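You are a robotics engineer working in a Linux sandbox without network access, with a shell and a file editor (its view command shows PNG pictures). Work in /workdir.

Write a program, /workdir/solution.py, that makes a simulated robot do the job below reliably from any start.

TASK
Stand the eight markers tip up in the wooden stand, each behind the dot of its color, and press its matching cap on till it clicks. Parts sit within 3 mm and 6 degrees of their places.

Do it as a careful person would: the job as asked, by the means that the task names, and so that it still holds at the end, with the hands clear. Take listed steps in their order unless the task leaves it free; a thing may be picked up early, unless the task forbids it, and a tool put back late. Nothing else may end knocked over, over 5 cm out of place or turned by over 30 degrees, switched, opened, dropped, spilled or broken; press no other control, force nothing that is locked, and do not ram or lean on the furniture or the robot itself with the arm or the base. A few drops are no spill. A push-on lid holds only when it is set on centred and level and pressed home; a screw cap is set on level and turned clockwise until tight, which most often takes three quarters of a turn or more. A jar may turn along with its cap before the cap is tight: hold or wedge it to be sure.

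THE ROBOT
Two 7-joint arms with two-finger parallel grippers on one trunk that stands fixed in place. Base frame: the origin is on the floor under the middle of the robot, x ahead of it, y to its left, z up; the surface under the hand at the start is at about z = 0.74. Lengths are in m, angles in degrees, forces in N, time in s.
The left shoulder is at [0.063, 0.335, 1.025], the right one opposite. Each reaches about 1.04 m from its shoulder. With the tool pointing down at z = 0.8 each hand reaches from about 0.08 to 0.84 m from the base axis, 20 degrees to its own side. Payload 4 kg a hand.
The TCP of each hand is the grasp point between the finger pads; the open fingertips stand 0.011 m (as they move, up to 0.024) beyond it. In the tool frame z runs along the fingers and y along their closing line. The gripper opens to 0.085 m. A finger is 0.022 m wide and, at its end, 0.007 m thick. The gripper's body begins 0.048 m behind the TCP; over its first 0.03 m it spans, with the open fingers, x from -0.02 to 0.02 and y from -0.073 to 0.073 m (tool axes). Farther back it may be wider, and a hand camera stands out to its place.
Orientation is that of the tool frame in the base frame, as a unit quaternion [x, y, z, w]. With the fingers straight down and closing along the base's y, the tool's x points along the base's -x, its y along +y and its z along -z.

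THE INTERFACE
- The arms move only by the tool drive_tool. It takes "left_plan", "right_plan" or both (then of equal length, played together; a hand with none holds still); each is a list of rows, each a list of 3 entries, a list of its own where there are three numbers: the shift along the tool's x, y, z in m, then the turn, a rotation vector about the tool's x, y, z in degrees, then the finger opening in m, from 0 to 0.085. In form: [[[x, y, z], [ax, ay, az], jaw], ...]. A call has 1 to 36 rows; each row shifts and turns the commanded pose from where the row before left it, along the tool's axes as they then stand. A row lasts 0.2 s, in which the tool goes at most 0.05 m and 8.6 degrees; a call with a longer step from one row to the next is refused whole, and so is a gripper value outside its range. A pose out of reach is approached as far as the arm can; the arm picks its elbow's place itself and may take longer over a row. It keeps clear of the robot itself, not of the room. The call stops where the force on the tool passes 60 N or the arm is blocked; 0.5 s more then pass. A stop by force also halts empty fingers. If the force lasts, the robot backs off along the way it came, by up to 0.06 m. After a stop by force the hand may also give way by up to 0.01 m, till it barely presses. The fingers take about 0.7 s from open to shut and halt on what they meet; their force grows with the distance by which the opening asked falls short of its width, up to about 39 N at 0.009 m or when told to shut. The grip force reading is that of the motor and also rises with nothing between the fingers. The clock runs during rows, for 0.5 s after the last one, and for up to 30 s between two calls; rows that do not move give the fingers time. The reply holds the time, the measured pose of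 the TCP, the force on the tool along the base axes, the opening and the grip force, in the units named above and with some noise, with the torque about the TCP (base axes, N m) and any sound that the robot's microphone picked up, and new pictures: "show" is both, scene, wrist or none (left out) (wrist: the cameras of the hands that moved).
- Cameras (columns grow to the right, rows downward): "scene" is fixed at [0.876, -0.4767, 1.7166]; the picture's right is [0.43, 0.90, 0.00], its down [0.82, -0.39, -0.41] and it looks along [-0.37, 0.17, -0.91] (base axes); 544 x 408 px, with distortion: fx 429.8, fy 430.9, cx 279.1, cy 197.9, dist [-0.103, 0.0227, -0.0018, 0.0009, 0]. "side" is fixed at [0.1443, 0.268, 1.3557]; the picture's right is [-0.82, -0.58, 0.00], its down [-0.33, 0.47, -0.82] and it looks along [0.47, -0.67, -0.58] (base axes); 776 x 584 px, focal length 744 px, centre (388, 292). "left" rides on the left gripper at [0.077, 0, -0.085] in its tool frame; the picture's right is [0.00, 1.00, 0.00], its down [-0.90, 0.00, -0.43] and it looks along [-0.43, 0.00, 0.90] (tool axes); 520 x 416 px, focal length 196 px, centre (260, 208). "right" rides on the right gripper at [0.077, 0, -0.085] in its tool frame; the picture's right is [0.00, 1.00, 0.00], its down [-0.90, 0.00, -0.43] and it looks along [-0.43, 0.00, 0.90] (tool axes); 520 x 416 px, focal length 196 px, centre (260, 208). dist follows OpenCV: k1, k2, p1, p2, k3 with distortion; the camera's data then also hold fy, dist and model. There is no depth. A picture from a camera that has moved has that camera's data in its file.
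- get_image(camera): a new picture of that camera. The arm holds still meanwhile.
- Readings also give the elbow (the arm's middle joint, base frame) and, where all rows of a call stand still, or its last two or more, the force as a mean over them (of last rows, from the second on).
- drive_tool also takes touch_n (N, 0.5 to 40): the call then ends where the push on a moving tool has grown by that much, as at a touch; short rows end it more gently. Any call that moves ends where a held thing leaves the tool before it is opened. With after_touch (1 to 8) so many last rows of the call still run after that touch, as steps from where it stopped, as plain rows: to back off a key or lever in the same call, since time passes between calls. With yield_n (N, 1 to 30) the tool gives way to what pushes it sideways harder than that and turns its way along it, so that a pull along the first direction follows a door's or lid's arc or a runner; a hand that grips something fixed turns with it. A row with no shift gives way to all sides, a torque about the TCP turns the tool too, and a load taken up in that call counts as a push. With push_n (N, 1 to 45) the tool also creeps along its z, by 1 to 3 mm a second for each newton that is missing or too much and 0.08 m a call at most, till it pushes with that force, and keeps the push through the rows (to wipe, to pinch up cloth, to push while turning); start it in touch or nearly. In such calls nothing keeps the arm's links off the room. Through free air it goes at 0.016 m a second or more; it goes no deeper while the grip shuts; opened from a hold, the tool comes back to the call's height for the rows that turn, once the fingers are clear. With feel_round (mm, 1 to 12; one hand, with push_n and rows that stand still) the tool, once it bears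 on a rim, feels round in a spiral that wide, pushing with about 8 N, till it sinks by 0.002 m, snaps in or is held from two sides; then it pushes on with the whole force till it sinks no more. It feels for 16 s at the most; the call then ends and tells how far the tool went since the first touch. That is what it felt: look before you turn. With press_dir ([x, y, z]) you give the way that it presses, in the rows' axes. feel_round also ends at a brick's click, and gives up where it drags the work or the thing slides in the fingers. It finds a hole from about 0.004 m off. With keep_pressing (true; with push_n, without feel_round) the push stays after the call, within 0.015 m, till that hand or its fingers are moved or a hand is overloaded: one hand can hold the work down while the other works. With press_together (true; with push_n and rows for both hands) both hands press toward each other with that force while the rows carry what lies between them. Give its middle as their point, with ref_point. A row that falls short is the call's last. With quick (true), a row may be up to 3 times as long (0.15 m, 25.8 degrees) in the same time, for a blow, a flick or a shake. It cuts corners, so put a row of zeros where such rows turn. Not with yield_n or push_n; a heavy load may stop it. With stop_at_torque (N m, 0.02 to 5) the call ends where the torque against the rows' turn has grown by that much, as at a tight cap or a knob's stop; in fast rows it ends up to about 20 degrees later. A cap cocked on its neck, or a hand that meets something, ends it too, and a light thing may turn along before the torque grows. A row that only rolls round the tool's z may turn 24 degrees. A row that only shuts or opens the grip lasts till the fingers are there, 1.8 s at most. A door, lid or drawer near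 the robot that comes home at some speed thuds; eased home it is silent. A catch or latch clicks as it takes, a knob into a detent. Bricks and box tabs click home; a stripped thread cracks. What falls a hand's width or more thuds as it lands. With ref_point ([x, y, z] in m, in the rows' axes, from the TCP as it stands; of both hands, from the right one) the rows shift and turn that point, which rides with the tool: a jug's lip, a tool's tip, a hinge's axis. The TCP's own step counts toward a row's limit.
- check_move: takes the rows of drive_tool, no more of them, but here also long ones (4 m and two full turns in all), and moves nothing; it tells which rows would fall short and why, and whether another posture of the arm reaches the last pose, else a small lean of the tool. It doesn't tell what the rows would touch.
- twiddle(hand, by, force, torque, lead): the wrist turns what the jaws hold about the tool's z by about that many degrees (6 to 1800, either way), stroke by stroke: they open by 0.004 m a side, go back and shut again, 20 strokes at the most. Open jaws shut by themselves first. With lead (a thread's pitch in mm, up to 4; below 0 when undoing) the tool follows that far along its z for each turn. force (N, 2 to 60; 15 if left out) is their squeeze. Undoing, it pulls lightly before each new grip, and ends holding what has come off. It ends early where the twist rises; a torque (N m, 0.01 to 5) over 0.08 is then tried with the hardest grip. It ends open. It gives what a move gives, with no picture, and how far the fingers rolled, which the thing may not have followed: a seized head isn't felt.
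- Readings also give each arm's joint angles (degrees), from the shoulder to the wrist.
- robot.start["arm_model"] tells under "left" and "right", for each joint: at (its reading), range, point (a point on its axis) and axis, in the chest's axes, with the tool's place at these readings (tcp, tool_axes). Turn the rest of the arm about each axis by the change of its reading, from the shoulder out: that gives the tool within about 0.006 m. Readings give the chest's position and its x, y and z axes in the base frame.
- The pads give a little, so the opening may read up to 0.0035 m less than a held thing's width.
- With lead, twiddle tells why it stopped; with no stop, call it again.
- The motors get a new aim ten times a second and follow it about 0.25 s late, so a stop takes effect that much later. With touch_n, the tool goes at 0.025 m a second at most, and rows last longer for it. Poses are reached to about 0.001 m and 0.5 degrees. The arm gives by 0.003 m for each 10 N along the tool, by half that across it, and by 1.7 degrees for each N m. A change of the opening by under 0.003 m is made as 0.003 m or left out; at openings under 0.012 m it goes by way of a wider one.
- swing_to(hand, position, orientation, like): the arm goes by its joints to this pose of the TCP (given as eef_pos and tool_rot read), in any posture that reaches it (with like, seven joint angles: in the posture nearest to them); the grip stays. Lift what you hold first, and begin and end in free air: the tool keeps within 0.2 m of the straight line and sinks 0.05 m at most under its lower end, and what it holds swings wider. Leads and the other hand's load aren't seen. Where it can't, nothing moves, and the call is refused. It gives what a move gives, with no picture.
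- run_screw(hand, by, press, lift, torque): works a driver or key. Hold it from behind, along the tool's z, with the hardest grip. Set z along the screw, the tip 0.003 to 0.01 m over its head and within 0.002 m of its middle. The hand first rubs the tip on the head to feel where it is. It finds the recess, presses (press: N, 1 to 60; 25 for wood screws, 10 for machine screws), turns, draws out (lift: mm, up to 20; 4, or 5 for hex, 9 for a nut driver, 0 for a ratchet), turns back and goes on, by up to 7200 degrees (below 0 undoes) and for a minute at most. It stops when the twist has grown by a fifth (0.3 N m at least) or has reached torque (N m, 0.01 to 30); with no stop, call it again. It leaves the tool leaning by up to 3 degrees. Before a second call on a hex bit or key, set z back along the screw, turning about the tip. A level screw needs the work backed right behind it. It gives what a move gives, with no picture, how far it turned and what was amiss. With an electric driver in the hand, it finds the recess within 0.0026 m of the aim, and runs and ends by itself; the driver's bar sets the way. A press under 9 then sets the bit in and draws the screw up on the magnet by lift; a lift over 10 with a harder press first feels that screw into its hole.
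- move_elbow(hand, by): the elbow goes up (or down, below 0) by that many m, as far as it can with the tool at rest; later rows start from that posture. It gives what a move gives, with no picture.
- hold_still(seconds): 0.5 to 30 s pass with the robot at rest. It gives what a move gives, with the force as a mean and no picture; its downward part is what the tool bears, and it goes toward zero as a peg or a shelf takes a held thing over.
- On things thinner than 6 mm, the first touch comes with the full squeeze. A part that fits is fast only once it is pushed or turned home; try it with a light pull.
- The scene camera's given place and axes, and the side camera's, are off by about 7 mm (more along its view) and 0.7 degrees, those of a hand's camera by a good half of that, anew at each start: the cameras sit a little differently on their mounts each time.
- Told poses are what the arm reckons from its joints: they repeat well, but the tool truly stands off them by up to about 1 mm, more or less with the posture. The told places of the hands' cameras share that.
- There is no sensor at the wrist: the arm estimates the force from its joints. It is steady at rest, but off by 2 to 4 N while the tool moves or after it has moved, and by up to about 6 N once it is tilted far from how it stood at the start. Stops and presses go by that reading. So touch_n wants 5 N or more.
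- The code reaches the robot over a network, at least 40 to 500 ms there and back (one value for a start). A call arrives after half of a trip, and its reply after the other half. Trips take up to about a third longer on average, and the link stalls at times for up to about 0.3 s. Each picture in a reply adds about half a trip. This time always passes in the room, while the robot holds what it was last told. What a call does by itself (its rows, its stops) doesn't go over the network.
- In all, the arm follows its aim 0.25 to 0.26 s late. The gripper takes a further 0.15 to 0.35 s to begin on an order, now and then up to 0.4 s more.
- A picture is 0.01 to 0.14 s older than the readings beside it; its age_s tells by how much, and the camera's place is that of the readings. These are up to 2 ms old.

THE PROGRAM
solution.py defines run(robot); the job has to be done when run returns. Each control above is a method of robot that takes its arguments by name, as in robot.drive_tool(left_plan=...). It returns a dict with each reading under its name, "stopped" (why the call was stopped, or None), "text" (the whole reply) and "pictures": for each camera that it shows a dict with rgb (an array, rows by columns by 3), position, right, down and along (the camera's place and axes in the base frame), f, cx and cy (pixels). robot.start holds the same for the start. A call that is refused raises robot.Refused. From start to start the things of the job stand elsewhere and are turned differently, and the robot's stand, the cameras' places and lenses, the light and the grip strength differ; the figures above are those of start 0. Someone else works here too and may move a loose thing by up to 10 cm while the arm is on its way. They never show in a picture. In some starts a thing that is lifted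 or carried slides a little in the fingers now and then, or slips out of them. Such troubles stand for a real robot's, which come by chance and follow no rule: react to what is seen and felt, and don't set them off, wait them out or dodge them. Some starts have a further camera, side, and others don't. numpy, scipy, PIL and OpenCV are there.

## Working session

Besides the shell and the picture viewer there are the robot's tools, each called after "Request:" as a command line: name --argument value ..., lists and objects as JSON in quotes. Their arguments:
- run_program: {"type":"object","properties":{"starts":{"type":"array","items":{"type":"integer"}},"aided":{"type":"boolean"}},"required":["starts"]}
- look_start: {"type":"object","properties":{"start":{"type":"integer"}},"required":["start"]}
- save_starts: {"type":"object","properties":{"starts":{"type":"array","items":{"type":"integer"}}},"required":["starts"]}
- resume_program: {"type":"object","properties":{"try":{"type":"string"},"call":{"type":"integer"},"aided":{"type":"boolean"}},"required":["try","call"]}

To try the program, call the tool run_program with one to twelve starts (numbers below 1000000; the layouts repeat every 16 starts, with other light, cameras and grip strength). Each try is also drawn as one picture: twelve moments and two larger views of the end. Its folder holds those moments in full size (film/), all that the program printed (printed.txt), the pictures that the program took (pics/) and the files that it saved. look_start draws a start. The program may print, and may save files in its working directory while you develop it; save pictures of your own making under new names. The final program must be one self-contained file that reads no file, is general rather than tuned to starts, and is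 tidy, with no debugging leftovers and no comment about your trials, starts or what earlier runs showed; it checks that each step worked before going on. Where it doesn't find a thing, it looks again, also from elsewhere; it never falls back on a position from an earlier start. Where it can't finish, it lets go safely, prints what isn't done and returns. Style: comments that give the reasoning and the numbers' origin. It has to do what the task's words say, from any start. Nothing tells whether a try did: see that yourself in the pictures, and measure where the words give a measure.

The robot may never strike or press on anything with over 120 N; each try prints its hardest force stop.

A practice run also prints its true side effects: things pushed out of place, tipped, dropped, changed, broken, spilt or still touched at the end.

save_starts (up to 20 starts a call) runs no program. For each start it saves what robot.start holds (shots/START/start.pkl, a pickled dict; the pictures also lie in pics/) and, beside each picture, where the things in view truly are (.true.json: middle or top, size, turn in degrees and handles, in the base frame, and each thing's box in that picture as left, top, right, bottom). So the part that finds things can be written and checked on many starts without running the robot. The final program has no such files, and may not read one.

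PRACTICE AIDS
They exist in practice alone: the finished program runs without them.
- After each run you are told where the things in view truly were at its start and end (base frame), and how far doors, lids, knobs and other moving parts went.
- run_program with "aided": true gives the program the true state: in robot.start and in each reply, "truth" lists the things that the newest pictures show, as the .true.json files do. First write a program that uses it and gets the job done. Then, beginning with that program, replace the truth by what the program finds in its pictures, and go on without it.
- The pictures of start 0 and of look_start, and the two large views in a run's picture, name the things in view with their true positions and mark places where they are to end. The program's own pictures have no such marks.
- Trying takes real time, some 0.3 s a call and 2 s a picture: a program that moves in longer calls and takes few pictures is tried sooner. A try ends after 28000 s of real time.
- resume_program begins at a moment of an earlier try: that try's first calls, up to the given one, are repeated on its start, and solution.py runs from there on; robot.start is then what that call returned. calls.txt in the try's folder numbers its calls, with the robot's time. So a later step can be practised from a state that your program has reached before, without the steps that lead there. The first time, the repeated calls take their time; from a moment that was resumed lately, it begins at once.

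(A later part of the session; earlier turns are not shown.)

```bash
cd /workdir; cat > tools_truth.py <<'E'
import json,glob,pickle
def truth(s):
    T={}
    for f in glob.glob(f'shots/{s}/pics/*.true.json'):
        for t in json.load(open(f))['things']:
            T.setdefault(t['name'],t)
    return T
if __name__=='__main__':
  for s in range(16):
    d=pickle.load(open(f'shots/{s}/start.pkl','rb'))
    T=truth(s)
    print('==',s,list(d['pictures']),'L',d['left_eef_pos'],d['left_tool_rot'],'R',d['right_eef_pos'],d['right_tool_rot'],d['chest position'])
    for n,t in sorted(T.items(),key=lambda a:('cap' in a[0],'stand' not in a[0],a[1]['centre'][1])):
        print('   ',n.ljust(20),t['centre'],t['size'],t['yaw'],t['tilt'],t['foot_top_z'])
E
python3 tools_truth.py
```

```text
== 0 ['scene', 'right', 'left', 'side'] L [0.5432, -0.0137, 1.0761] [0.0, 1.0, 0.0, -0.001] R [0.466, -0.4193, 1.0779] [0.0, 1.0, 0.0, 0.0] [0.0, 0.0002, 1.0247]
    marker stand         [0.585, -0.375, 0.756] [0.304, 0.064, 0.032] -88.0 0 [0.74, 0.772]
    brown marker         [0.593, -0.705, 0.76] [0.016, 0.016, 0.122] -90.0 90 [0.752, 0.768]
    blue marker          [0.593, -0.658, 0.76] [0.016, 0.016, 0.122] -90.0 90 [0.752, 0.768]
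    orange marker        [0.593, -0.611, 0.76] [0.016, 0.016, 0.122] -90.0 90 [0.752, 0.768]
    black marker         [0.593, -0.564, 0.76] [0.016, 0.016, 0.122] -90.0 90 [0.752, 0.768]
    green marker         [0.593, -0.155, 0.76] [0.016, 0.016, 0.122] -90.0 90 [0.752, 0.768]
    red marker           [0.593, -0.108, 0.76] [0.016, 0.016, 0.122] -90.0 90 [0.752, 0.768]
    purple marker        [0.593, -0.061, 0.76] [0.016, 0.016, 0.122] -90.0 90 [0.752, 0.768]
    yellow marker        [0.593, -0.014, 0.76] [0.016, 0.016, 0.122] -90.0 90 [0.752, 0.768]
    green marker cap     [0.724, -0.511, 0.759] [0.019, 0.019, 0.038] -72.0 0 [0.74, 0.778]
    purple marker cap    [0.667, -0.492, 0.749] [0.019, 0.019, 0.038] 142.0 90 [0.74, 0.759]
    red marker cap       [0.719, -0.404, 0.749] [0.019, 0.019, 0.038] 23.0 90 [0.74, 0.759]
    yellow marker cap    [0.711, -0.346, 0.759] [0.019, 0.019, 0.038] -92.0 0 [0.74, 0.778]
    blue marker cap      [0.705, -0.308, 0.759] [0.019, 0.019, 0.038] -109.0 0 [0.74, 0.778]
    brown marker cap     [0.683, -0.242, 0.759] [0.019, 0.019, 0.038] -108.0 0 [0.74, 0.778]
    orange marker cap    [0.722, -0.226, 0.759] [0.019, 0.019, 0.038] -78.0 0 [0.74, 0.778]
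== 1 ['scene', 'right', 'left', 'side'] L [0.3749, -0.034, 1.0855] [0.0, 1.0, 0.0, 0.0] R [0.4926, -0.4911, 0.9912] [0.0, 1.0, 0.0, 0.0] [0.0, -0.0001, 1.025]
    marker stand         [0.594, -0.367, 0.756] [0.304, 0.064, 0.032] -92.0 0 [0.74, 0.772]
    brown marker         [0.593, -0.705, 0.76] [0.016, 0.016, 0.122] -90.0 90 [0.752, 0.768]
    blue marker          [0.593, -0.658, 0.76] [0.016, 0.016, 0.122] -90.0 90 [0.752, 0.768]
    orange marker        [0.593, -0.611, 0.76] [0.016, 0.016, 0.122] -90.0 90 [0.752, 0.768]
    black marker         [0.593, -0.564, 0.76] [0.016, 0.016, 0.122] -90.0 90 [0.752, 0.768]
    green marker         [0.593, -0.155, 0.76] [0.016, 0.016, 0.122] -90.0 90 [0.752, 0.768]
    red marker           [0.593, -0.108, 0.76] [0.016, 0.016, 0.122] -90.0 90 [0.752, 0.768]
    purple marker        [0.593, -0.061, 0.76] [0.016, 0.016, 0.122] -90.0 90 [0.752, 0.768]
    yellow marker        [0.593, -0.014, 0.76] [0.016, 0.016, 0.122] -90.0 90 [0.752, 0.768]
    purple marker cap    [0.66, -0.513, 0.759] [0.019, 0.019, 0.038] -83.0 0 [0.74, 0.778]
    green marker cap     [0.712, -0.465, 0.759] [0.019, 0.019, 0.038] -81.0 0 [0.74, 0.778]
    red marker cap       [0.674, -0.442, 0.759] [0.019, 0.019, 0.038] -98.0 0 [0.74, 0.778]
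    yellow marker cap    [0.72, -0.365, 0.759] [0.019, 0.019, 0.038] -81.0 0 [0.74, 0.778]
    brown marker cap     [0.726, -0.318, 0.759] [0.019, 0.019, 0.038] -113.0 0 [0.74, 0.778]
    orange marker cap    [0.717, -0.269, 0.749] [0.019, 0.019, 0.038] -144.0 90 [0.74, 0.759]
    blue marker cap      [0.726, -0.172, 0.759] [0.019, 0.019, 0.038] -72.0 0 [0.74, 0.778]
== 2 ['scene', 'right', 'left', 'side'] L [0.5433, 0.0053, 1.0745] [0.0, 1.0, 0.0, 0.0] R [0.4776, -0.5861, 1.0507] [0.0, 1.0, 0.0, -0.001] [0.0, -0.0002, 1.0248]
    marker stand         [0.574, -0.372, 0.756] [0.304, 0.064, 0.032] -95.0 0 [0.74, 0.772]
    brown marker         [0.593, -0.705, 0.76] [0.016, 0.016, 0.122] -90.0 90 [0.752, 0.768]
    blue marker          [0.593, -0.658, 0.76] [0.016, 0.016, 0.122] -90.0 90 [0.752, 0.768]
    orange marker        [0.593, -0.611, 0.76] [0.016, 0.016, 0.122] -90.0 90 [0.752, 0.768]
    black marker         [0.593, -0.564, 0.76] [0.016, 0.016, 0.122] -90.0 90 [0.752, 0.768]
    green marker         [0.593, -0.155, 0.76] [0.016, 0.016, 0.122] -90.0 90 [0.752, 0.768]
    red marker           [0.593, -0.108, 0.76] [0.016, 0.016, 0.122] -90.0 90 [0.752, 0.768]
    purple marker        [0.593, -0.061, 0.76] [0.016, 0.016, 0.122] -90.0 90 [0.752, 0.768]
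    yellow marker        [0.593, -0.014, 0.76] [0.016, 0.016, 0.122] -90.0 90 [0.752, 0.768]
    green marker cap     [0.671, -0.524, 0.759] [0.019, 0.019, 0.038] -84.0 0 [0.74, 0.778]
    purple marker cap    [0.652, -0.474, 0.749] [0.019, 0.019, 0.038] -116.0 90 [0.74, 0.759]
    red marker cap       [0.676, -0.43, 0.759] [0.019, 0.019, 0.038] -93.0 0 [0.74, 0.778]
    yellow marker cap    [0.655, -0.338, 0.759] [0.019, 0.019, 0.038] -98.0 0 [0.74, 0.778]
    brown marker cap     [0.651, -0.283, 0.759] [0.019, 0.019, 0.038] -91.0 0 [0.74, 0.778]
    orange marker cap    [0.659, -0.232, 0.749] [0.019, 0.019, 0.038] -33.0 90 [0.74, 0.759]
    blue marker cap      [0.655, -0.187, 0.759] [0.019, 0.019, 0.038] -92.0 0 [0.74, 0.778]
== 3 ['scene', 'right', 'left', 'side'] L [0.3761, -0.0086, 1.0479] [0.0, 1.0, -0.001, 0.0] R [0.5067, -0.5318, 1.0159] [0.0, 1.0, 0.0, 0.0] [0.0002, 0.0002, 1.0247]
    marker stand         [0.526, -0.399, 0.756] [0.304, 0.064, 0.032] -101.0 0 [0.74, 0.772]
    brown marker         [0.593, -0.755, 0.76] [0.016, 0.016, 0.122] -90.0 90 [0.752, 0.768]
    blue marker          [0.593, -0.708, 0.76] [0.016, 0.016, 0.122] -90.0 90 [0.752, 0.768]
    orange marker        [0.593, -0.661, 0.76] [0.016, 0.016, 0.122] -90.0 90 [0.752, 0.768]
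    black marker         [0.593, -0.614, 0.76] [0.016, 0.016, 0.122] -90.0 90 [0.752, 0.768]
    green marker         [0.593, -0.205, 0.76] [0.016, 0.016, 0.122] -90.0 90 [0.752, 0.768]
    red marker           [0.593, -0.158, 0.76] [0.016, 0.016, 0.122] -90.0 90 [0.752, 0.768]
    purple marker        [0.593, -0.111, 0.76] [0.016, 0.016, 0.122] -90.0 90 [0.752, 0.768]
    yellow marker        [0.593, -0.064, 0.76] [0.016, 0.016, 0.122] -90.0 90 [0.752, 0.768]
    purple marker cap    [0.637, -0.577, 0.759] [0.019, 0.019, 0.038] -66.0 0 [0.74, 0.778]
    red marker cap       [0.639, -0.485, 0.759] [0.019, 0.019, 0.038] -84.0 0 [0.74, 0.778]
    green marker cap     [0.73, -0.48, 0.749] [0.019, 0.019, 0.038] 23.0 90 [0.74, 0.759]
    brown marker cap     [0.731, -0.399, 0.749] [0.019, 0.019, 0.038] 136.0 90 [0.74, 0.759]
    yellow marker cap    [0.681, -0.395, 0.759] [0.019, 0.019, 0.038] -74.0 0 [0.74, 0.778]
    blue marker cap      [0.621, -0.317, 0.749] [0.019, 0.019, 0.038] -7.0 90 [0.74, 0.759]
    orange marker cap    [0.626, -0.261, 0.759] [0.019, 0.019, 0.038] -111.0 0 [0.74, 0.778]
== 4 ['scene', 'right', 'left', 'side'] L [0.3742, -0.0405, 0.9928] [0.0, 1.0, 0.0, 0.0] R [0.4644, -0.5919, 1.0271] [0.0, 1.0, 0.0, 0.0] [-0.0, 0.0, 1.0248]
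    marker stand         [0.511, -0.369, 0.756] [0.304, 0.064, 0.032] -77.0 0 [0.74, 0.772]
    brown marker         [0.593, -0.705, 0.76] [0.016, 0.016, 0.122] -90.0 90 [0.752, 0.768]
    blue marker          [0.593, -0.658, 0.76] [0.016, 0.016, 0.122] -90.0 90 [0.752, 0.768]
    orange marker        [0.593, -0.611, 0.76] [0.016, 0.016, 0.122] -90.0 90 [0.752, 0.768]
    black marker         [0.593, -0.564, 0.76] [0.016, 0.016, 0.122] -90.0 90 [0.752, 0.768]
    green marker         [0.593, -0.155, 0.76] [0.016, 0.016, 0.122] -90.0 90 [0.752, 0.768]
    red marker           [0.593, -0.108, 0.76] [0.016, 0.016, 0.122] -90.0 90 [0.752, 0.768]
    purple marker        [0.593, -0.061, 0.76] [0.016, 0.016, 0.122] -90.0 90 [0.752, 0.768]
    yellow marker        [0.593, -0.014, 0.76] [0.016, 0.016, 0.122] -90.0 90 [0.752, 0.768]
    green marker cap     [0.751, -0.542, 0.749] [0.019, 0.019, 0.038] -180.0 90 [0.74, 0.759]
    purple marker cap    [0.614, -0.512, 0.759] [0.019, 0.019, 0.038] -93.0 0 [0.74, 0.778]
    red marker cap       [0.625, -0.406, 0.759] [0.019, 0.019, 0.038] -121.0 0 [0.74, 0.778]
    yellow marker cap    [0.625, -0.309, 0.759] [0.019, 0.019, 0.038] -80.0 0 [0.74, 0.778]
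    brown marker cap     [0.649, -0.237, 0.759] [0.019, 0.019, 0.038] -62.0 0 [0.74, 0.778]
    orange marker cap    [0.605, -0.235, 0.749] [0.019, 0.019, 0.038] -91.0 90 [0.74, 0.759]
    blue marker cap      [0.696, -0.223, 0.759] [0.019, 0.019, 0.038] -54.0 0 [0.74, 0.778]
== 5 ['scene', 'right', 'left', 'side'] L [0.3749, 0.0326, 1.0197] [0.0, 1.0, -0.001, 0.0] R [0.4835, -0.4301, 1.0962] [0.0, 1.0, -0.001, 0.001] [0.0001, -0.0001, 1.0248]
    marker stand         [0.617, -0.377, 0.756] [0.304, 0.064, 0.032] -92.0 0 [0.74, 0.772]
    brown marker         [0.693, -0.705, 0.76] [0.016, 0.016, 0.122] -90.0 90 [0.752, 0.768]
    blue marker          [0.693, -0.658, 0.76] [0.016, 0.016, 0.122] -90.0 90 [0.752, 0.768]
    orange marker        [0.693, -0.611, 0.76] [0.016, 0.016, 0.122] -90.0 90 [0.752, 0.768]
    black marker         [0.693, -0.564, 0.76] [0.016, 0.016, 0.122] -90.0 90 [0.752, 0.768]
    green marker         [0.693, -0.155, 0.76] [0.016, 0.016, 0.122] -90.0 90 [0.752, 0.768]
    red marker           [0.693, -0.108, 0.76] [0.016, 0.016, 0.122] -90.0 90 [0.752, 0.768]
    purple marker        [0.693, -0.061, 0.76] [0.016, 0.016, 0.122] -90.0 90 [0.752, 0.768]
    yellow marker        [0.693, -0.014, 0.76] [0.016, 0.016, 0.122] -90.0 90 [0.752, 0.768]
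    green marker cap     [0.778, -0.561, 0.759] [0.019, 0.019, 0.038] -91.0 0 [0.74, 0.778]
    purple marker cap    [0.763, -0.493, 0.749] [0.019, 0.019, 0.038] -137.0 90 [0.74, 0.759]
    yellow marker cap    [0.741, -0.432, 0.759] [0.019, 0.019, 0.038] -84.0 0 [0.74, 0.778]
    brown marker cap     [0.719, -0.378, 0.759] [0.019, 0.019, 0.038] -126.0 0 [0.74, 0.778]
    red marker cap       [0.72, -0.311, 0.759] [0.019, 0.019, 0.038] -64.0 0 [0.74, 0.778]
    blue marker cap      [0.756, -0.224, 0.759] [0.019, 0.019, 0.038] -101.0 0 [0.74, 0.778]
    orange marker cap    [0.702, -0.219, 0.759] [0.019, 0.019, 0.038] -108.0 0 [0.74, 0.778]
== 6 ['scene', 'right', 'left', 'side'] L [0.3738, -0.0419, 1.0296] [0.0, 1.0, 0.0, 0.0] R [0.45, -0.468, 1.0651] [0.001, 1.0, 0.0, 0.001] [-0.0001, 0.0001, 1.0248]
    marker stand         [0.576, -0.339, 0.756] [0.304, 0.064, 0.032] -90.0 0 [0.74, 0.772]
    brown marker         [0.593, -0.705, 0.76] [0.016, 0.016, 0.122] -90.0 90 [0.752, 0.768]
    blue marker          [0.593, -0.658, 0.76] [0.016, 0.016, 0.122] -90.0 90 [0.752, 0.768]
    orange marker        [0.593, -0.611, 0.76] [0.016, 0.016, 0.122] -90.0 90 [0.752, 0.768]
    black marker         [0.593, -0.564, 0.76] [0.016, 0.016, 0.122] -90.0 90 [0.752, 0.768]
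    green marker         [0.593, -0.155, 0.76] [0.016, 0.016, 0.122] -90.0 90 [0.752, 0.768]
    red marker           [0.593, -0.108, 0.76] [0.016, 0.016, 0.122] -90.0 90 [0.752, 0.768]
    purple marker        [0.593, -0.061, 0.76] [0.016, 0.016, 0.122] -90.0 90 [0.752, 0.768]
    yellow marker        [0.593, -0.014, 0.76] [0.016, 0.016, 0.122] -90.0 90 [0.752, 0.768]
    green marker cap     [0.611, -0.521, 0.749] [0.019, 0.019, 0.038] 174.0 90 [0.74, 0.759]
    purple marker cap    [0.664, -0.509, 0.759] [0.019, 0.019, 0.038] -121.0 0 [0.74, 0.778]
    red marker cap       [0.684, -0.434, 0.749] [0.019, 0.019, 0.038] -45.0 90 [0.74, 0.759]
    yellow marker cap    [0.711, -0.383, 0.759] [0.019, 0.019, 0.038] -110.0 0 [0.74, 0.778]
    brown marker cap     [0.705, -0.34, 0.759] [0.019, 0.019, 0.038] -118.0 0 [0.74, 0.778]
    orange marker cap    [0.662, -0.247, 0.759] [0.019, 0.019, 0.038] -101.0 0 [0.74, 0.778]
    blue marker cap      [0.682, -0.158, 0.759] [0.019, 0.019, 0.038] -116.0 0 [0.74, 0.778]
== 7 ['scene', 'right', 'left', 'side'] L [0.3756, 0.0055, 1.035] [0.001, 1.0, 0.0, 0.0] R [0.504, -0.5588, 1.0056] [-0.001, 1.0, -0.001, 0.001] [0.0001, -0.0, 1.0248]
    marker stand         [0.555, -0.338, 0.756] [0.304, 0.064, 0.032] -93.0 0 [0.74, 0.772]
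    brown marker         [0.593, -0.705, 0.76] [0.016, 0.016, 0.122] -90.0 90 [0.752, 0.768]
    blue marker          [0.593, -0.658, 0.76] [0.016, 0.016, 0.122] -90.0 90 [0.752, 0.768]
    orange marker        [0.593, -0.611, 0.76] [0.016, 0.016, 0.122] -90.0 90 [0.752, 0.768]
    black marker         [0.593, -0.564, 0.76] [0.016, 0.016, 0.122] -90.0 90 [0.752, 0.768]
    green marker         [0.593, -0.155, 0.76] [0.016, 0.016, 0.122] -90.0 90 [0.752, 0.768]
    red marker           [0.593, -0.108, 0.76] [0.016, 0.016, 0.122] -90.0 90 [0.752, 0.768]
    purple marker        [0.593, -0.061, 0.76] [0.016, 0.016, 0.122] -90.0 90 [0.752, 0.768]
    yellow marker        [0.593, -0.014, 0.76] [0.016, 0.016, 0.122] -90.0 90 [0.752, 0.768]
    purple marker cap    [0.636, -0.503, 0.759] [0.019, 0.019, 0.038] -83.0 0 [0.74, 0.778]
    green marker cap     [0.639, -0.434, 0.759] [0.019, 0.019, 0.038] -105.0 0 [0.74, 0.778]
    red marker cap       [0.694, -0.424, 0.759] [0.019, 0.019, 0.038] -95.0 0 [0.74, 0.778]
    brown marker cap     [0.712, -0.343, 0.759] [0.019, 0.019, 0.038] -96.0 0 [0.74, 0.778]
    orange marker cap    [0.726, -0.248, 0.749] [0.019, 0.019, 0.038] 80.0 90 [0.74, 0.759]
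    yellow marker cap    [0.63, -0.244, 0.749] [0.019, 0.019, 0.038] 3.0 90 [0.74, 0.759]
    blue marker cap      [0.721, -0.165, 0.759] [0.019, 0.019, 0.038] -84.0 0 [0.74, 0.778]
== 8 ['scene', 'right', 'left', 'side'] L [0.3742, -0.0352, 1.0938] [0.0, 1.0, 0.0, 0.0] R [0.4017, -0.4931, 1.0968] [0.0, 1.0, 0.0, 0.0] [0.0001, 0.0002, 1.0248]
    marker stand         [0.531, -0.352, 0.756] [0.304, 0.064, 0.032] 85.0 0 [0.74, 0.772]
    brown marker         [0.593, -0.705, 0.76] [0.016, 0.016, 0.122] -90.0 90 [0.752, 0.768]
    blue marker          [0.593, -0.658, 0.76] [0.016, 0.016, 0.122] -90.0 90 [0.752, 0.768]
    orange marker        [0.593, -0.611, 0.76] [0.016, 0.016, 0.122] -90.0 90 [0.752, 0.768]
    black marker         [0.593, -0.564, 0.76] [0.016, 0.016, 0.122] -90.0 90 [0.752, 0.768]
    green marker         [0.593, -0.155, 0.76] [0.016, 0.016, 0.122] -90.0 90 [0.752, 0.768]
    red marker           [0.593, -0.108, 0.76] [0.016, 0.016, 0.122] -90.0 90 [0.752, 0.768]
    purple marker        [0.593, -0.061, 0.76] [0.016, 0.016, 0.122] -90.0 90 [0.752, 0.768]
    yellow marker        [0.593, -0.014, 0.76] [0.016, 0.016, 0.122] -90.0 90 [0.752, 0.768]
    green marker cap     [0.683, -0.54, 0.759] [0.019, 0.019, 0.038] -68.0 0 [0.74, 0.778]
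    red marker cap       [0.608, -0.484, 0.759] [0.019, 0.019, 0.038] -66.0 0 [0.74, 0.778]
    purple marker cap    [0.688, -0.469, 0.749] [0.019, 0.019, 0.038] -77.0 90 [0.74, 0.759]
    orange marker cap    [0.614, -0.361, 0.749] [0.019, 0.019, 0.038] -80.0 90 [0.74, 0.759]
    yellow marker cap    [0.702, -0.345, 0.749] [0.019, 0.019, 0.038] 94.0 90 [0.74, 0.759]
    brown marker cap     [0.638, -0.281, 0.759] [0.019, 0.019, 0.038] -60.0 0 [0.74, 0.778]
    blue marker cap      [0.741, -0.194, 0.759] [0.019, 0.019, 0.038] -63.0 0 [0.74, 0.778]
== 9 ['scene', 'right', 'left', 'side'] L [0.4527, -0.0808, 1.0757] [0.0, 1.0, 0.0, 0.0] R [0.5092, -0.5537, 1.02] [0.0, 1.0, 0.0, 0.0] [0.0001, -0.0, 1.025]
    marker stand         [0.56, -0.408, 0.756] [0.304, 0.064, 0.032] -88.0 0 [0.74, 0.772]
    brown marker         [0.643, -0.755, 0.76] [0.016, 0.016, 0.122] -90.0 90 [0.752, 0.768]
    blue marker          [0.643, -0.708, 0.76] [0.016, 0.016, 0.122] -90.0 90 [0.752, 0.768]
    orange marker        [0.643, -0.661, 0.76] [0.016, 0.016, 0.122] -90.0 90 [0.752, 0.768]
    black marker         [0.643, -0.614, 0.76] [0.016, 0.016, 0.122] -90.0 90 [0.752, 0.768]
    green marker         [0.643, -0.205, 0.76] [0.016, 0.016, 0.122] -90.0 90 [0.752, 0.768]
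    red marker           [0.643, -0.158, 0.76] [0.016, 0.016, 0.122] -90.0 90 [0.752, 0.768]
    purple marker        [0.643, -0.111, 0.76] [0.016, 0.016, 0.122] -90.0 90 [0.752, 0.768]
    yellow marker        [0.643, -0.064, 0.76] [0.016, 0.016, 0.122] -90.0 90 [0.752, 0.768]
    green marker cap     [0.668, -0.495, 0.759] [0.019, 0.019, 0.038] -73.0 0 [0.74, 0.778]
    red marker cap       [0.728, -0.484, 0.759] [0.019, 0.019, 0.038] -110.0 0 [0.74, 0.778]
    purple marker cap    [0.634, -0.417, 0.759] [0.019, 0.019, 0.038] -97.0 0 [0.74, 0.778]
    brown marker cap     [0.709, -0.367, 0.759] [0.019, 0.019, 0.038] -94.0 0 [0.74, 0.778]
    yellow marker cap    [0.634, -0.362, 0.759] [0.019, 0.019, 0.038] -89.0 0 [0.74, 0.778]
    orange marker cap    [0.67, -0.303, 0.759] [0.019, 0.019, 0.038] -90.0 0 [0.74, 0.778]
    blue marker cap      [0.749, -0.209, 0.759] [0.019, 0.019, 0.038] -117.0 0 [0.74, 0.778]
== 10 ['scene', 'right', 'left', 'side'] L [0.3759, 0.0157, 1.0281] [0.0, 1.0, 0.0, 0.0] R [0.5058, -0.5571, 1.0266] [0.0, 1.0, 0.0, 0.0] [0.0, -0.0, 1.0247]
    marker stand         [0.519, -0.375, 0.756] [0.304, 0.064, 0.032] -75.0 0 [0.74, 0.772]
    brown marker         [0.593, -0.705, 0.76] [0.016, 0.016, 0.122] -90.0 90 [0.752, 0.768]
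    blue marker          [0.593, -0.658, 0.76] [0.016, 0.016, 0.122] -90.0 90 [0.752, 0.768]
    orange marker        [0.593, -0.611, 0.76] [0.016, 0.016, 0.122] -90.0 90 [0.752, 0.768]
    black marker         [0.593, -0.564, 0.76] [0.016, 0.016, 0.122] -90.0 90 [0.752, 0.768]
    green marker         [0.593, -0.155, 0.76] [0.016, 0.016, 0.122] -90.0 90 [0.752, 0.768]
    red marker           [0.593, -0.108, 0.76] [0.016, 0.016, 0.122] -90.0 90 [0.752, 0.768]
    purple marker        [0.593, -0.061, 0.76] [0.016, 0.016, 0.122] -90.0 90 [0.752, 0.768]
    yellow marker        [0.593, -0.014, 0.76] [0.016, 0.016, 0.122] -90.0 90 [0.752, 0.768]
    purple marker cap    [0.714, -0.447, 0.759] [0.019, 0.019, 0.038] -110.0 0 [0.74, 0.778]
    green marker cap     [0.64, -0.423, 0.759] [0.019, 0.019, 0.038] -119.0 0 [0.74, 0.778]
    yellow marker cap    [0.72, -0.393, 0.749] [0.019, 0.019, 0.038] 172.0 90 [0.74, 0.759]
    red marker cap       [0.622, -0.329, 0.759] [0.019, 0.019, 0.038] -91.0 0 [0.74, 0.778]
    brown marker cap     [0.697, -0.282, 0.759] [0.019, 0.019, 0.038] -105.0 0 [0.74, 0.778]
    orange marker cap    [0.727, -0.217, 0.759] [0.019, 0.019, 0.038] -89.0 0 [0.74, 0.778]
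    blue marker cap      [0.7, -0.169, 0.749] [0.019, 0.019, 0.038] 143.0 90 [0.74, 0.759]
== 11 ['scene', 'right', 'left', 'side'] L [0.3762, 0.011, 1.0225] [0.0, 1.0, 0.0, 0.0] R [0.4172, -0.5617, 1.0954] [0.001, 1.0, 0.001, 0.0] [0.0, -0.0, 1.0248]
    marker stand         [0.522, -0.376, 0.756] [0.304, 0.064, 0.032] -100.0 0 [0.74, 0.772]
    brown marker         [0.593, -0.705, 0.76] [0.016, 0.016, 0.122] -90.0 90 [0.752, 0.768]
    blue marker          [0.593, -0.658, 0.76] [0.016, 0.016, 0.122] -90.0 90 [0.752, 0.768]
    orange marker        [0.593, -0.611, 0.76] [0.016, 0.016, 0.122] -90.0 90 [0.752, 0.768]
    black marker         [0.593, -0.564, 0.76] [0.016, 0.016, 0.122] -90.0 90 [0.752, 0.768]
    green marker         [0.593, -0.155, 0.76] [0.016, 0.016, 0.122] -90.0 90 [0.752, 0.768]
    red marker           [0.593, -0.108, 0.76] [0.016, 0.016, 0.122] -90.0 90 [0.752, 0.768]
    purple marker        [0.593, -0.061, 0.76] [0.016, 0.016, 0.122] -90.0 90 [0.752, 0.768]
    yellow marker        [0.593, -0.014, 0.76] [0.016, 0.016, 0.122] -90.0 90 [0.752, 0.768]
    purple marker cap    [0.66, -0.528, 0.759] [0.019, 0.019, 0.038] -64.0 0 [0.74, 0.778]
    green marker cap     [0.619, -0.463, 0.759] [0.019, 0.019, 0.038] -83.0 0 [0.74, 0.778]
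    red marker cap       [0.683, -0.437, 0.759] [0.019, 0.019, 0.038] -81.0 0 [0.74, 0.778]
    yellow marker cap    [0.611, -0.384, 0.749] [0.019, 0.019, 0.038] -107.0 90 [0.74, 0.759]
    brown marker cap     [0.642, -0.295, 0.749] [0.019, 0.019, 0.038] 34.0 90 [0.74, 0.759]
    orange marker cap    [0.666, -0.207, 0.749] [0.019, 0.019, 0.038] 111.0 90 [0.74, 0.759]
    blue marker cap      [0.681, -0.143, 0.749] [0.019, 0.019, 0.038] -26.0 90 [0.74, 0.759]
== 12 ['scene', 'right', 'left', 'side'] L [0.3765, -0.0027, 1.0473] [0.0, 1.0, -0.001, 0.001] R [0.4538, -0.4322, 1.0809] [0.0, 1.0, 0.001, 0.001] [0.0001, 0.0, 1.0249]
    marker stand         [0.543, -0.358, 0.756] [0.304, 0.064, 0.032] -72.0 0 [0.74, 0.772]
    brown marker         [0.593, -0.705, 0.76] [0.016, 0.016, 0.122] -90.0 90 [0.752, 0.768]
    blue marker          [0.593, -0.658, 0.76] [0.016, 0.016, 0.122] -90.0 90 [0.752, 0.768]
    orange marker        [0.593, -0.611, 0.76] [0.016, 0.016, 0.122] -90.0 90 [0.752, 0.768]
    black marker         [0.593, -0.564, 0.76] [0.016, 0.016, 0.122] -90.0 90 [0.752, 0.768]
    green marker         [0.593, -0.155, 0.76] [0.016, 0.016, 0.122] -90.0 90 [0.752, 0.768]
    red marker           [0.593, -0.108, 0.76] [0.016, 0.016, 0.122] -90.0 90 [0.752, 0.768]
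    purple marker        [0.593, -0.061, 0.76] [0.016, 0.016, 0.122] -90.0 90 [0.752, 0.768]
    yellow marker        [0.593, -0.014, 0.76] [0.016, 0.016, 0.122] -90.0 90 [0.752, 0.768]
    purple marker cap    [0.656, -0.511, 0.759] [0.019, 0.019, 0.038] -58.0 0 [0.74, 0.778]
    green marker cap     [0.713, -0.488, 0.759] [0.019, 0.019, 0.038] -69.0 0 [0.74, 0.778]
    red marker cap       [0.691, -0.423, 0.759] [0.019, 0.019, 0.038] -111.0 0 [0.74, 0.778]
    yellow marker cap    [0.727, -0.356, 0.759] [0.019, 0.019, 0.038] -89.0 0 [0.74, 0.778]
    brown marker cap     [0.648, -0.304, 0.759] [0.019, 0.019, 0.038] -116.0 0 [0.74, 0.778]
    orange marker cap    [0.713, -0.277, 0.759] [0.019, 0.019, 0.038] -91.0 0 [0.74, 0.778]
    blue marker cap      [0.658, -0.202, 0.759] [0.019, 0.019, 0.038] -90.0 0 [0.74, 0.778]
== 13 ['scene', 'right', 'left', 'side'] L [0.3748, -0.0331, 1.0469] [0.0, 1.0, 0.0, 0.0] R [0.4245, -0.5658, 1.0585] [0.0, 1.0, 0.0, 0.0] [-0.0, 0.0001, 1.0248]
    marker stand         [0.572, -0.362, 0.756] [0.304, 0.064, 0.032] -101.0 0 [0.74, 0.772]
    brown marker         [0.593, -0.705, 0.76] [0.016, 0.016, 0.122] -90.0 90 [0.752, 0.768]
    blue marker          [0.593, -0.658, 0.76] [0.016, 0.016, 0.122] -90.0 90 [0.752, 0.768]
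    orange marker        [0.593, -0.611, 0.76] [0.016, 0.016, 0.122] -90.0 90 [0.752, 0.768]
    black marker         [0.593, -0.564, 0.76] [0.016, 0.016, 0.122] -90.0 90 [0.752, 0.768]
    green marker         [0.593, -0.155, 0.76] [0.016, 0.016, 0.122] -90.0 90 [0.752, 0.768]
    red marker           [0.593, -0.108, 0.76] [0.016, 0.016, 0.122] -90.0 90 [0.752, 0.768]
    purple marker        [0.593, -0.061, 0.76] [0.016, 0.016, 0.122] -90.0 90 [0.752, 0.768]
    yellow marker        [0.593, -0.014, 0.76] [0.016, 0.016, 0.122] -90.0 90 [0.752, 0.768]
    green marker cap     [0.739, -0.534, 0.759] [0.019, 0.019, 0.038] -108.0 0 [0.74, 0.778]
    purple marker cap    [0.679, -0.484, 0.749] [0.019, 0.019, 0.038] -45.0 90 [0.74, 0.759]
    red marker cap       [0.676, -0.425, 0.759] [0.019, 0.019, 0.038] -109.0 0 [0.74, 0.778]
    yellow marker cap    [0.721, -0.394, 0.759] [0.019, 0.019, 0.038] -100.0 0 [0.74, 0.778]
    brown marker cap     [0.673, -0.318, 0.759] [0.019, 0.019, 0.038] -65.0 0 [0.74, 0.778]
    orange marker cap    [0.679, -0.224, 0.759] [0.019, 0.019, 0.038] -70.0 0 [0.74, 0.778]
    blue marker cap      [0.746, -0.222, 0.759] [0.019, 0.019, 0.038] -67.0 0 [0.74, 0.778]
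== 14 ['scene', 'right', 'left', 'side'] L [0.3764, -0.0035, 1.0206] [0.0, 1.0, 0.0, 0.0] R [0.5251, -0.5386, 1.0077] [0.0, 1.0, 0.0, 0.0] [-0.0, 0.0, 1.0247]
    marker stand         [0.56, -0.377, 0.756] [0.304, 0.064, 0.032] 94.0 0 [0.74, 0.772]
    brown marker         [0.593, -0.705, 0.76] [0.016, 0.016, 0.122] -90.0 90 [0.752, 0.768]
    blue marker          [0.593, -0.658, 0.76] [0.016, 0.016, 0.122] -90.0 90 [0.752, 0.768]
    orange marker        [0.593, -0.611, 0.76] [0.016, 0.016, 0.122] -90.0 90 [0.752, 0.768]
    black marker         [0.593, -0.564, 0.76] [0.016, 0.016, 0.122] -90.0 90 [0.752, 0.768]
    green marker         [0.593, -0.155, 0.76] [0.016, 0.016, 0.122] -90.0 90 [0.752, 0.768]
    red marker           [0.593, -0.108, 0.76] [0.016, 0.016, 0.122] -90.0 90 [0.752, 0.768]
    purple marker        [0.593, -0.061, 0.76] [0.016, 0.016, 0.122] -90.0 90 [0.752, 0.768]
    yellow marker        [0.593, -0.014, 0.76] [0.016, 0.016, 0.122] -90.0 90 [0.752, 0.768]
    green marker cap     [0.69, -0.584, 0.749] [0.019, 0.019, 0.038] 171.0 90 [0.74, 0.759]
    red marker cap       [0.629, -0.453, 0.759] [0.019, 0.019, 0.038] -98.0 0 [0.74, 0.778]
    purple marker cap    [0.7, -0.434, 0.759] [0.019, 0.019, 0.038] -110.0 0 [0.74, 0.778]
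    yellow marker cap    [0.673, -0.346, 0.759] [0.019, 0.019, 0.038] -72.0 0 [0.74, 0.778]
    brown marker cap     [0.675, -0.299, 0.759] [0.019, 0.019, 0.038] -118.0 0 [0.74, 0.778]
    orange marker cap    [0.663, -0.226, 0.759] [0.019, 0.019, 0.038] -126.0 0 [0.74, 0.778]
    blue marker cap      [0.681, -0.159, 0.749] [0.019, 0.019, 0.038] -7.0 90 [0.74, 0.759]
== 15 ['scene', 'right', 'left', 'side'] L [0.3745, -0.034, 0.9874] [0.0, 1.0, 0.0, 0.0] R [0.4218, -0.5573, 1.0666] [0.0, 1.0, 0.0, 0.0] [-0.0, 0.0003, 1.025]
    marker stand         [0.511, -0.358, 0.756] [0.304, 0.064, 0.032] -107.0 0 [0.74, 0.772]
    brown marker         [0.593, -0.705, 0.76] [0.016, 0.016, 0.122] -90.0 90 [0.752, 0.768]
    blue marker          [0.593, -0.658, 0.76] [0.016, 0.016, 0.122] -90.0 90 [0.752, 0.768]
    orange marker        [0.593, -0.611, 0.76] [0.016, 0.016, 0.122] -90.0 90 [0.752, 0.768]
    black marker         [0.593, -0.564, 0.76] [0.016, 0.016, 0.122] -90.0 90 [0.752, 0.768]
    green marker         [0.593, -0.155, 0.76] [0.016, 0.016, 0.122] -90.0 90 [0.752, 0.768]
    red marker           [0.593, -0.108, 0.76] [0.016, 0.016, 0.122] -90.0 90 [0.752, 0.768]
    purple marker        [0.593, -0.061, 0.76] [0.016, 0.016, 0.122] -90.0 90 [0.752, 0.768]
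    yellow marker        [0.593, -0.014, 0.76] [0.016, 0.016, 0.122] -90.0 90 [0.752, 0.768]
    green marker cap     [0.614, -0.479, 0.759] [0.019, 0.019, 0.038] -110.0 0 [0.74, 0.778]
    purple marker cap    [0.635, -0.431, 0.759] [0.019, 0.019, 0.038] -112.0 0 [0.74, 0.778]
    yellow marker cap    [0.688, -0.424, 0.759] [0.019, 0.019, 0.038] -103.0 0 [0.74, 0.778]
    brown marker cap     [0.701, -0.342, 0.759] [0.019, 0.019, 0.038] -114.0 0 [0.74, 0.778]
    red marker cap       [0.627, -0.32, 0.759] [0.019, 0.019, 0.038] -69.0 0 [0.74, 0.778]
    orange marker cap    [0.678, -0.231, 0.759] [0.019, 0.019, 0.038] -107.0 0 [0.74, 0.778]
    blue marker cap      [0.714, -0.159, 0.759] [0.019, 0.019, 0.038] -77.0 0 [0.74, 0.778]
```

```bash
cd /workdir; mkdir -p v; python3 -c "
from PIL import Image
for c,name in (('scene','scene'),('right','right'),('left','left')):
  for h in range(2):
    ims=[Image.open(f'shots/{s}/pics/000_{c}.png') for s in range(8*h,8*h+8)]
    w,hh=max(i.size[0] for i in ims),max(i.size[1] for i in ims)
    M=Image.new('RGB',(w*3,hh*3))
    for i,im in enumerate(ims): M.paste(im,((i%3)*w,(i//3)*hh))
    M.save(f'v/m_{name}{h}.png')
"
```

```text
(no output)
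```

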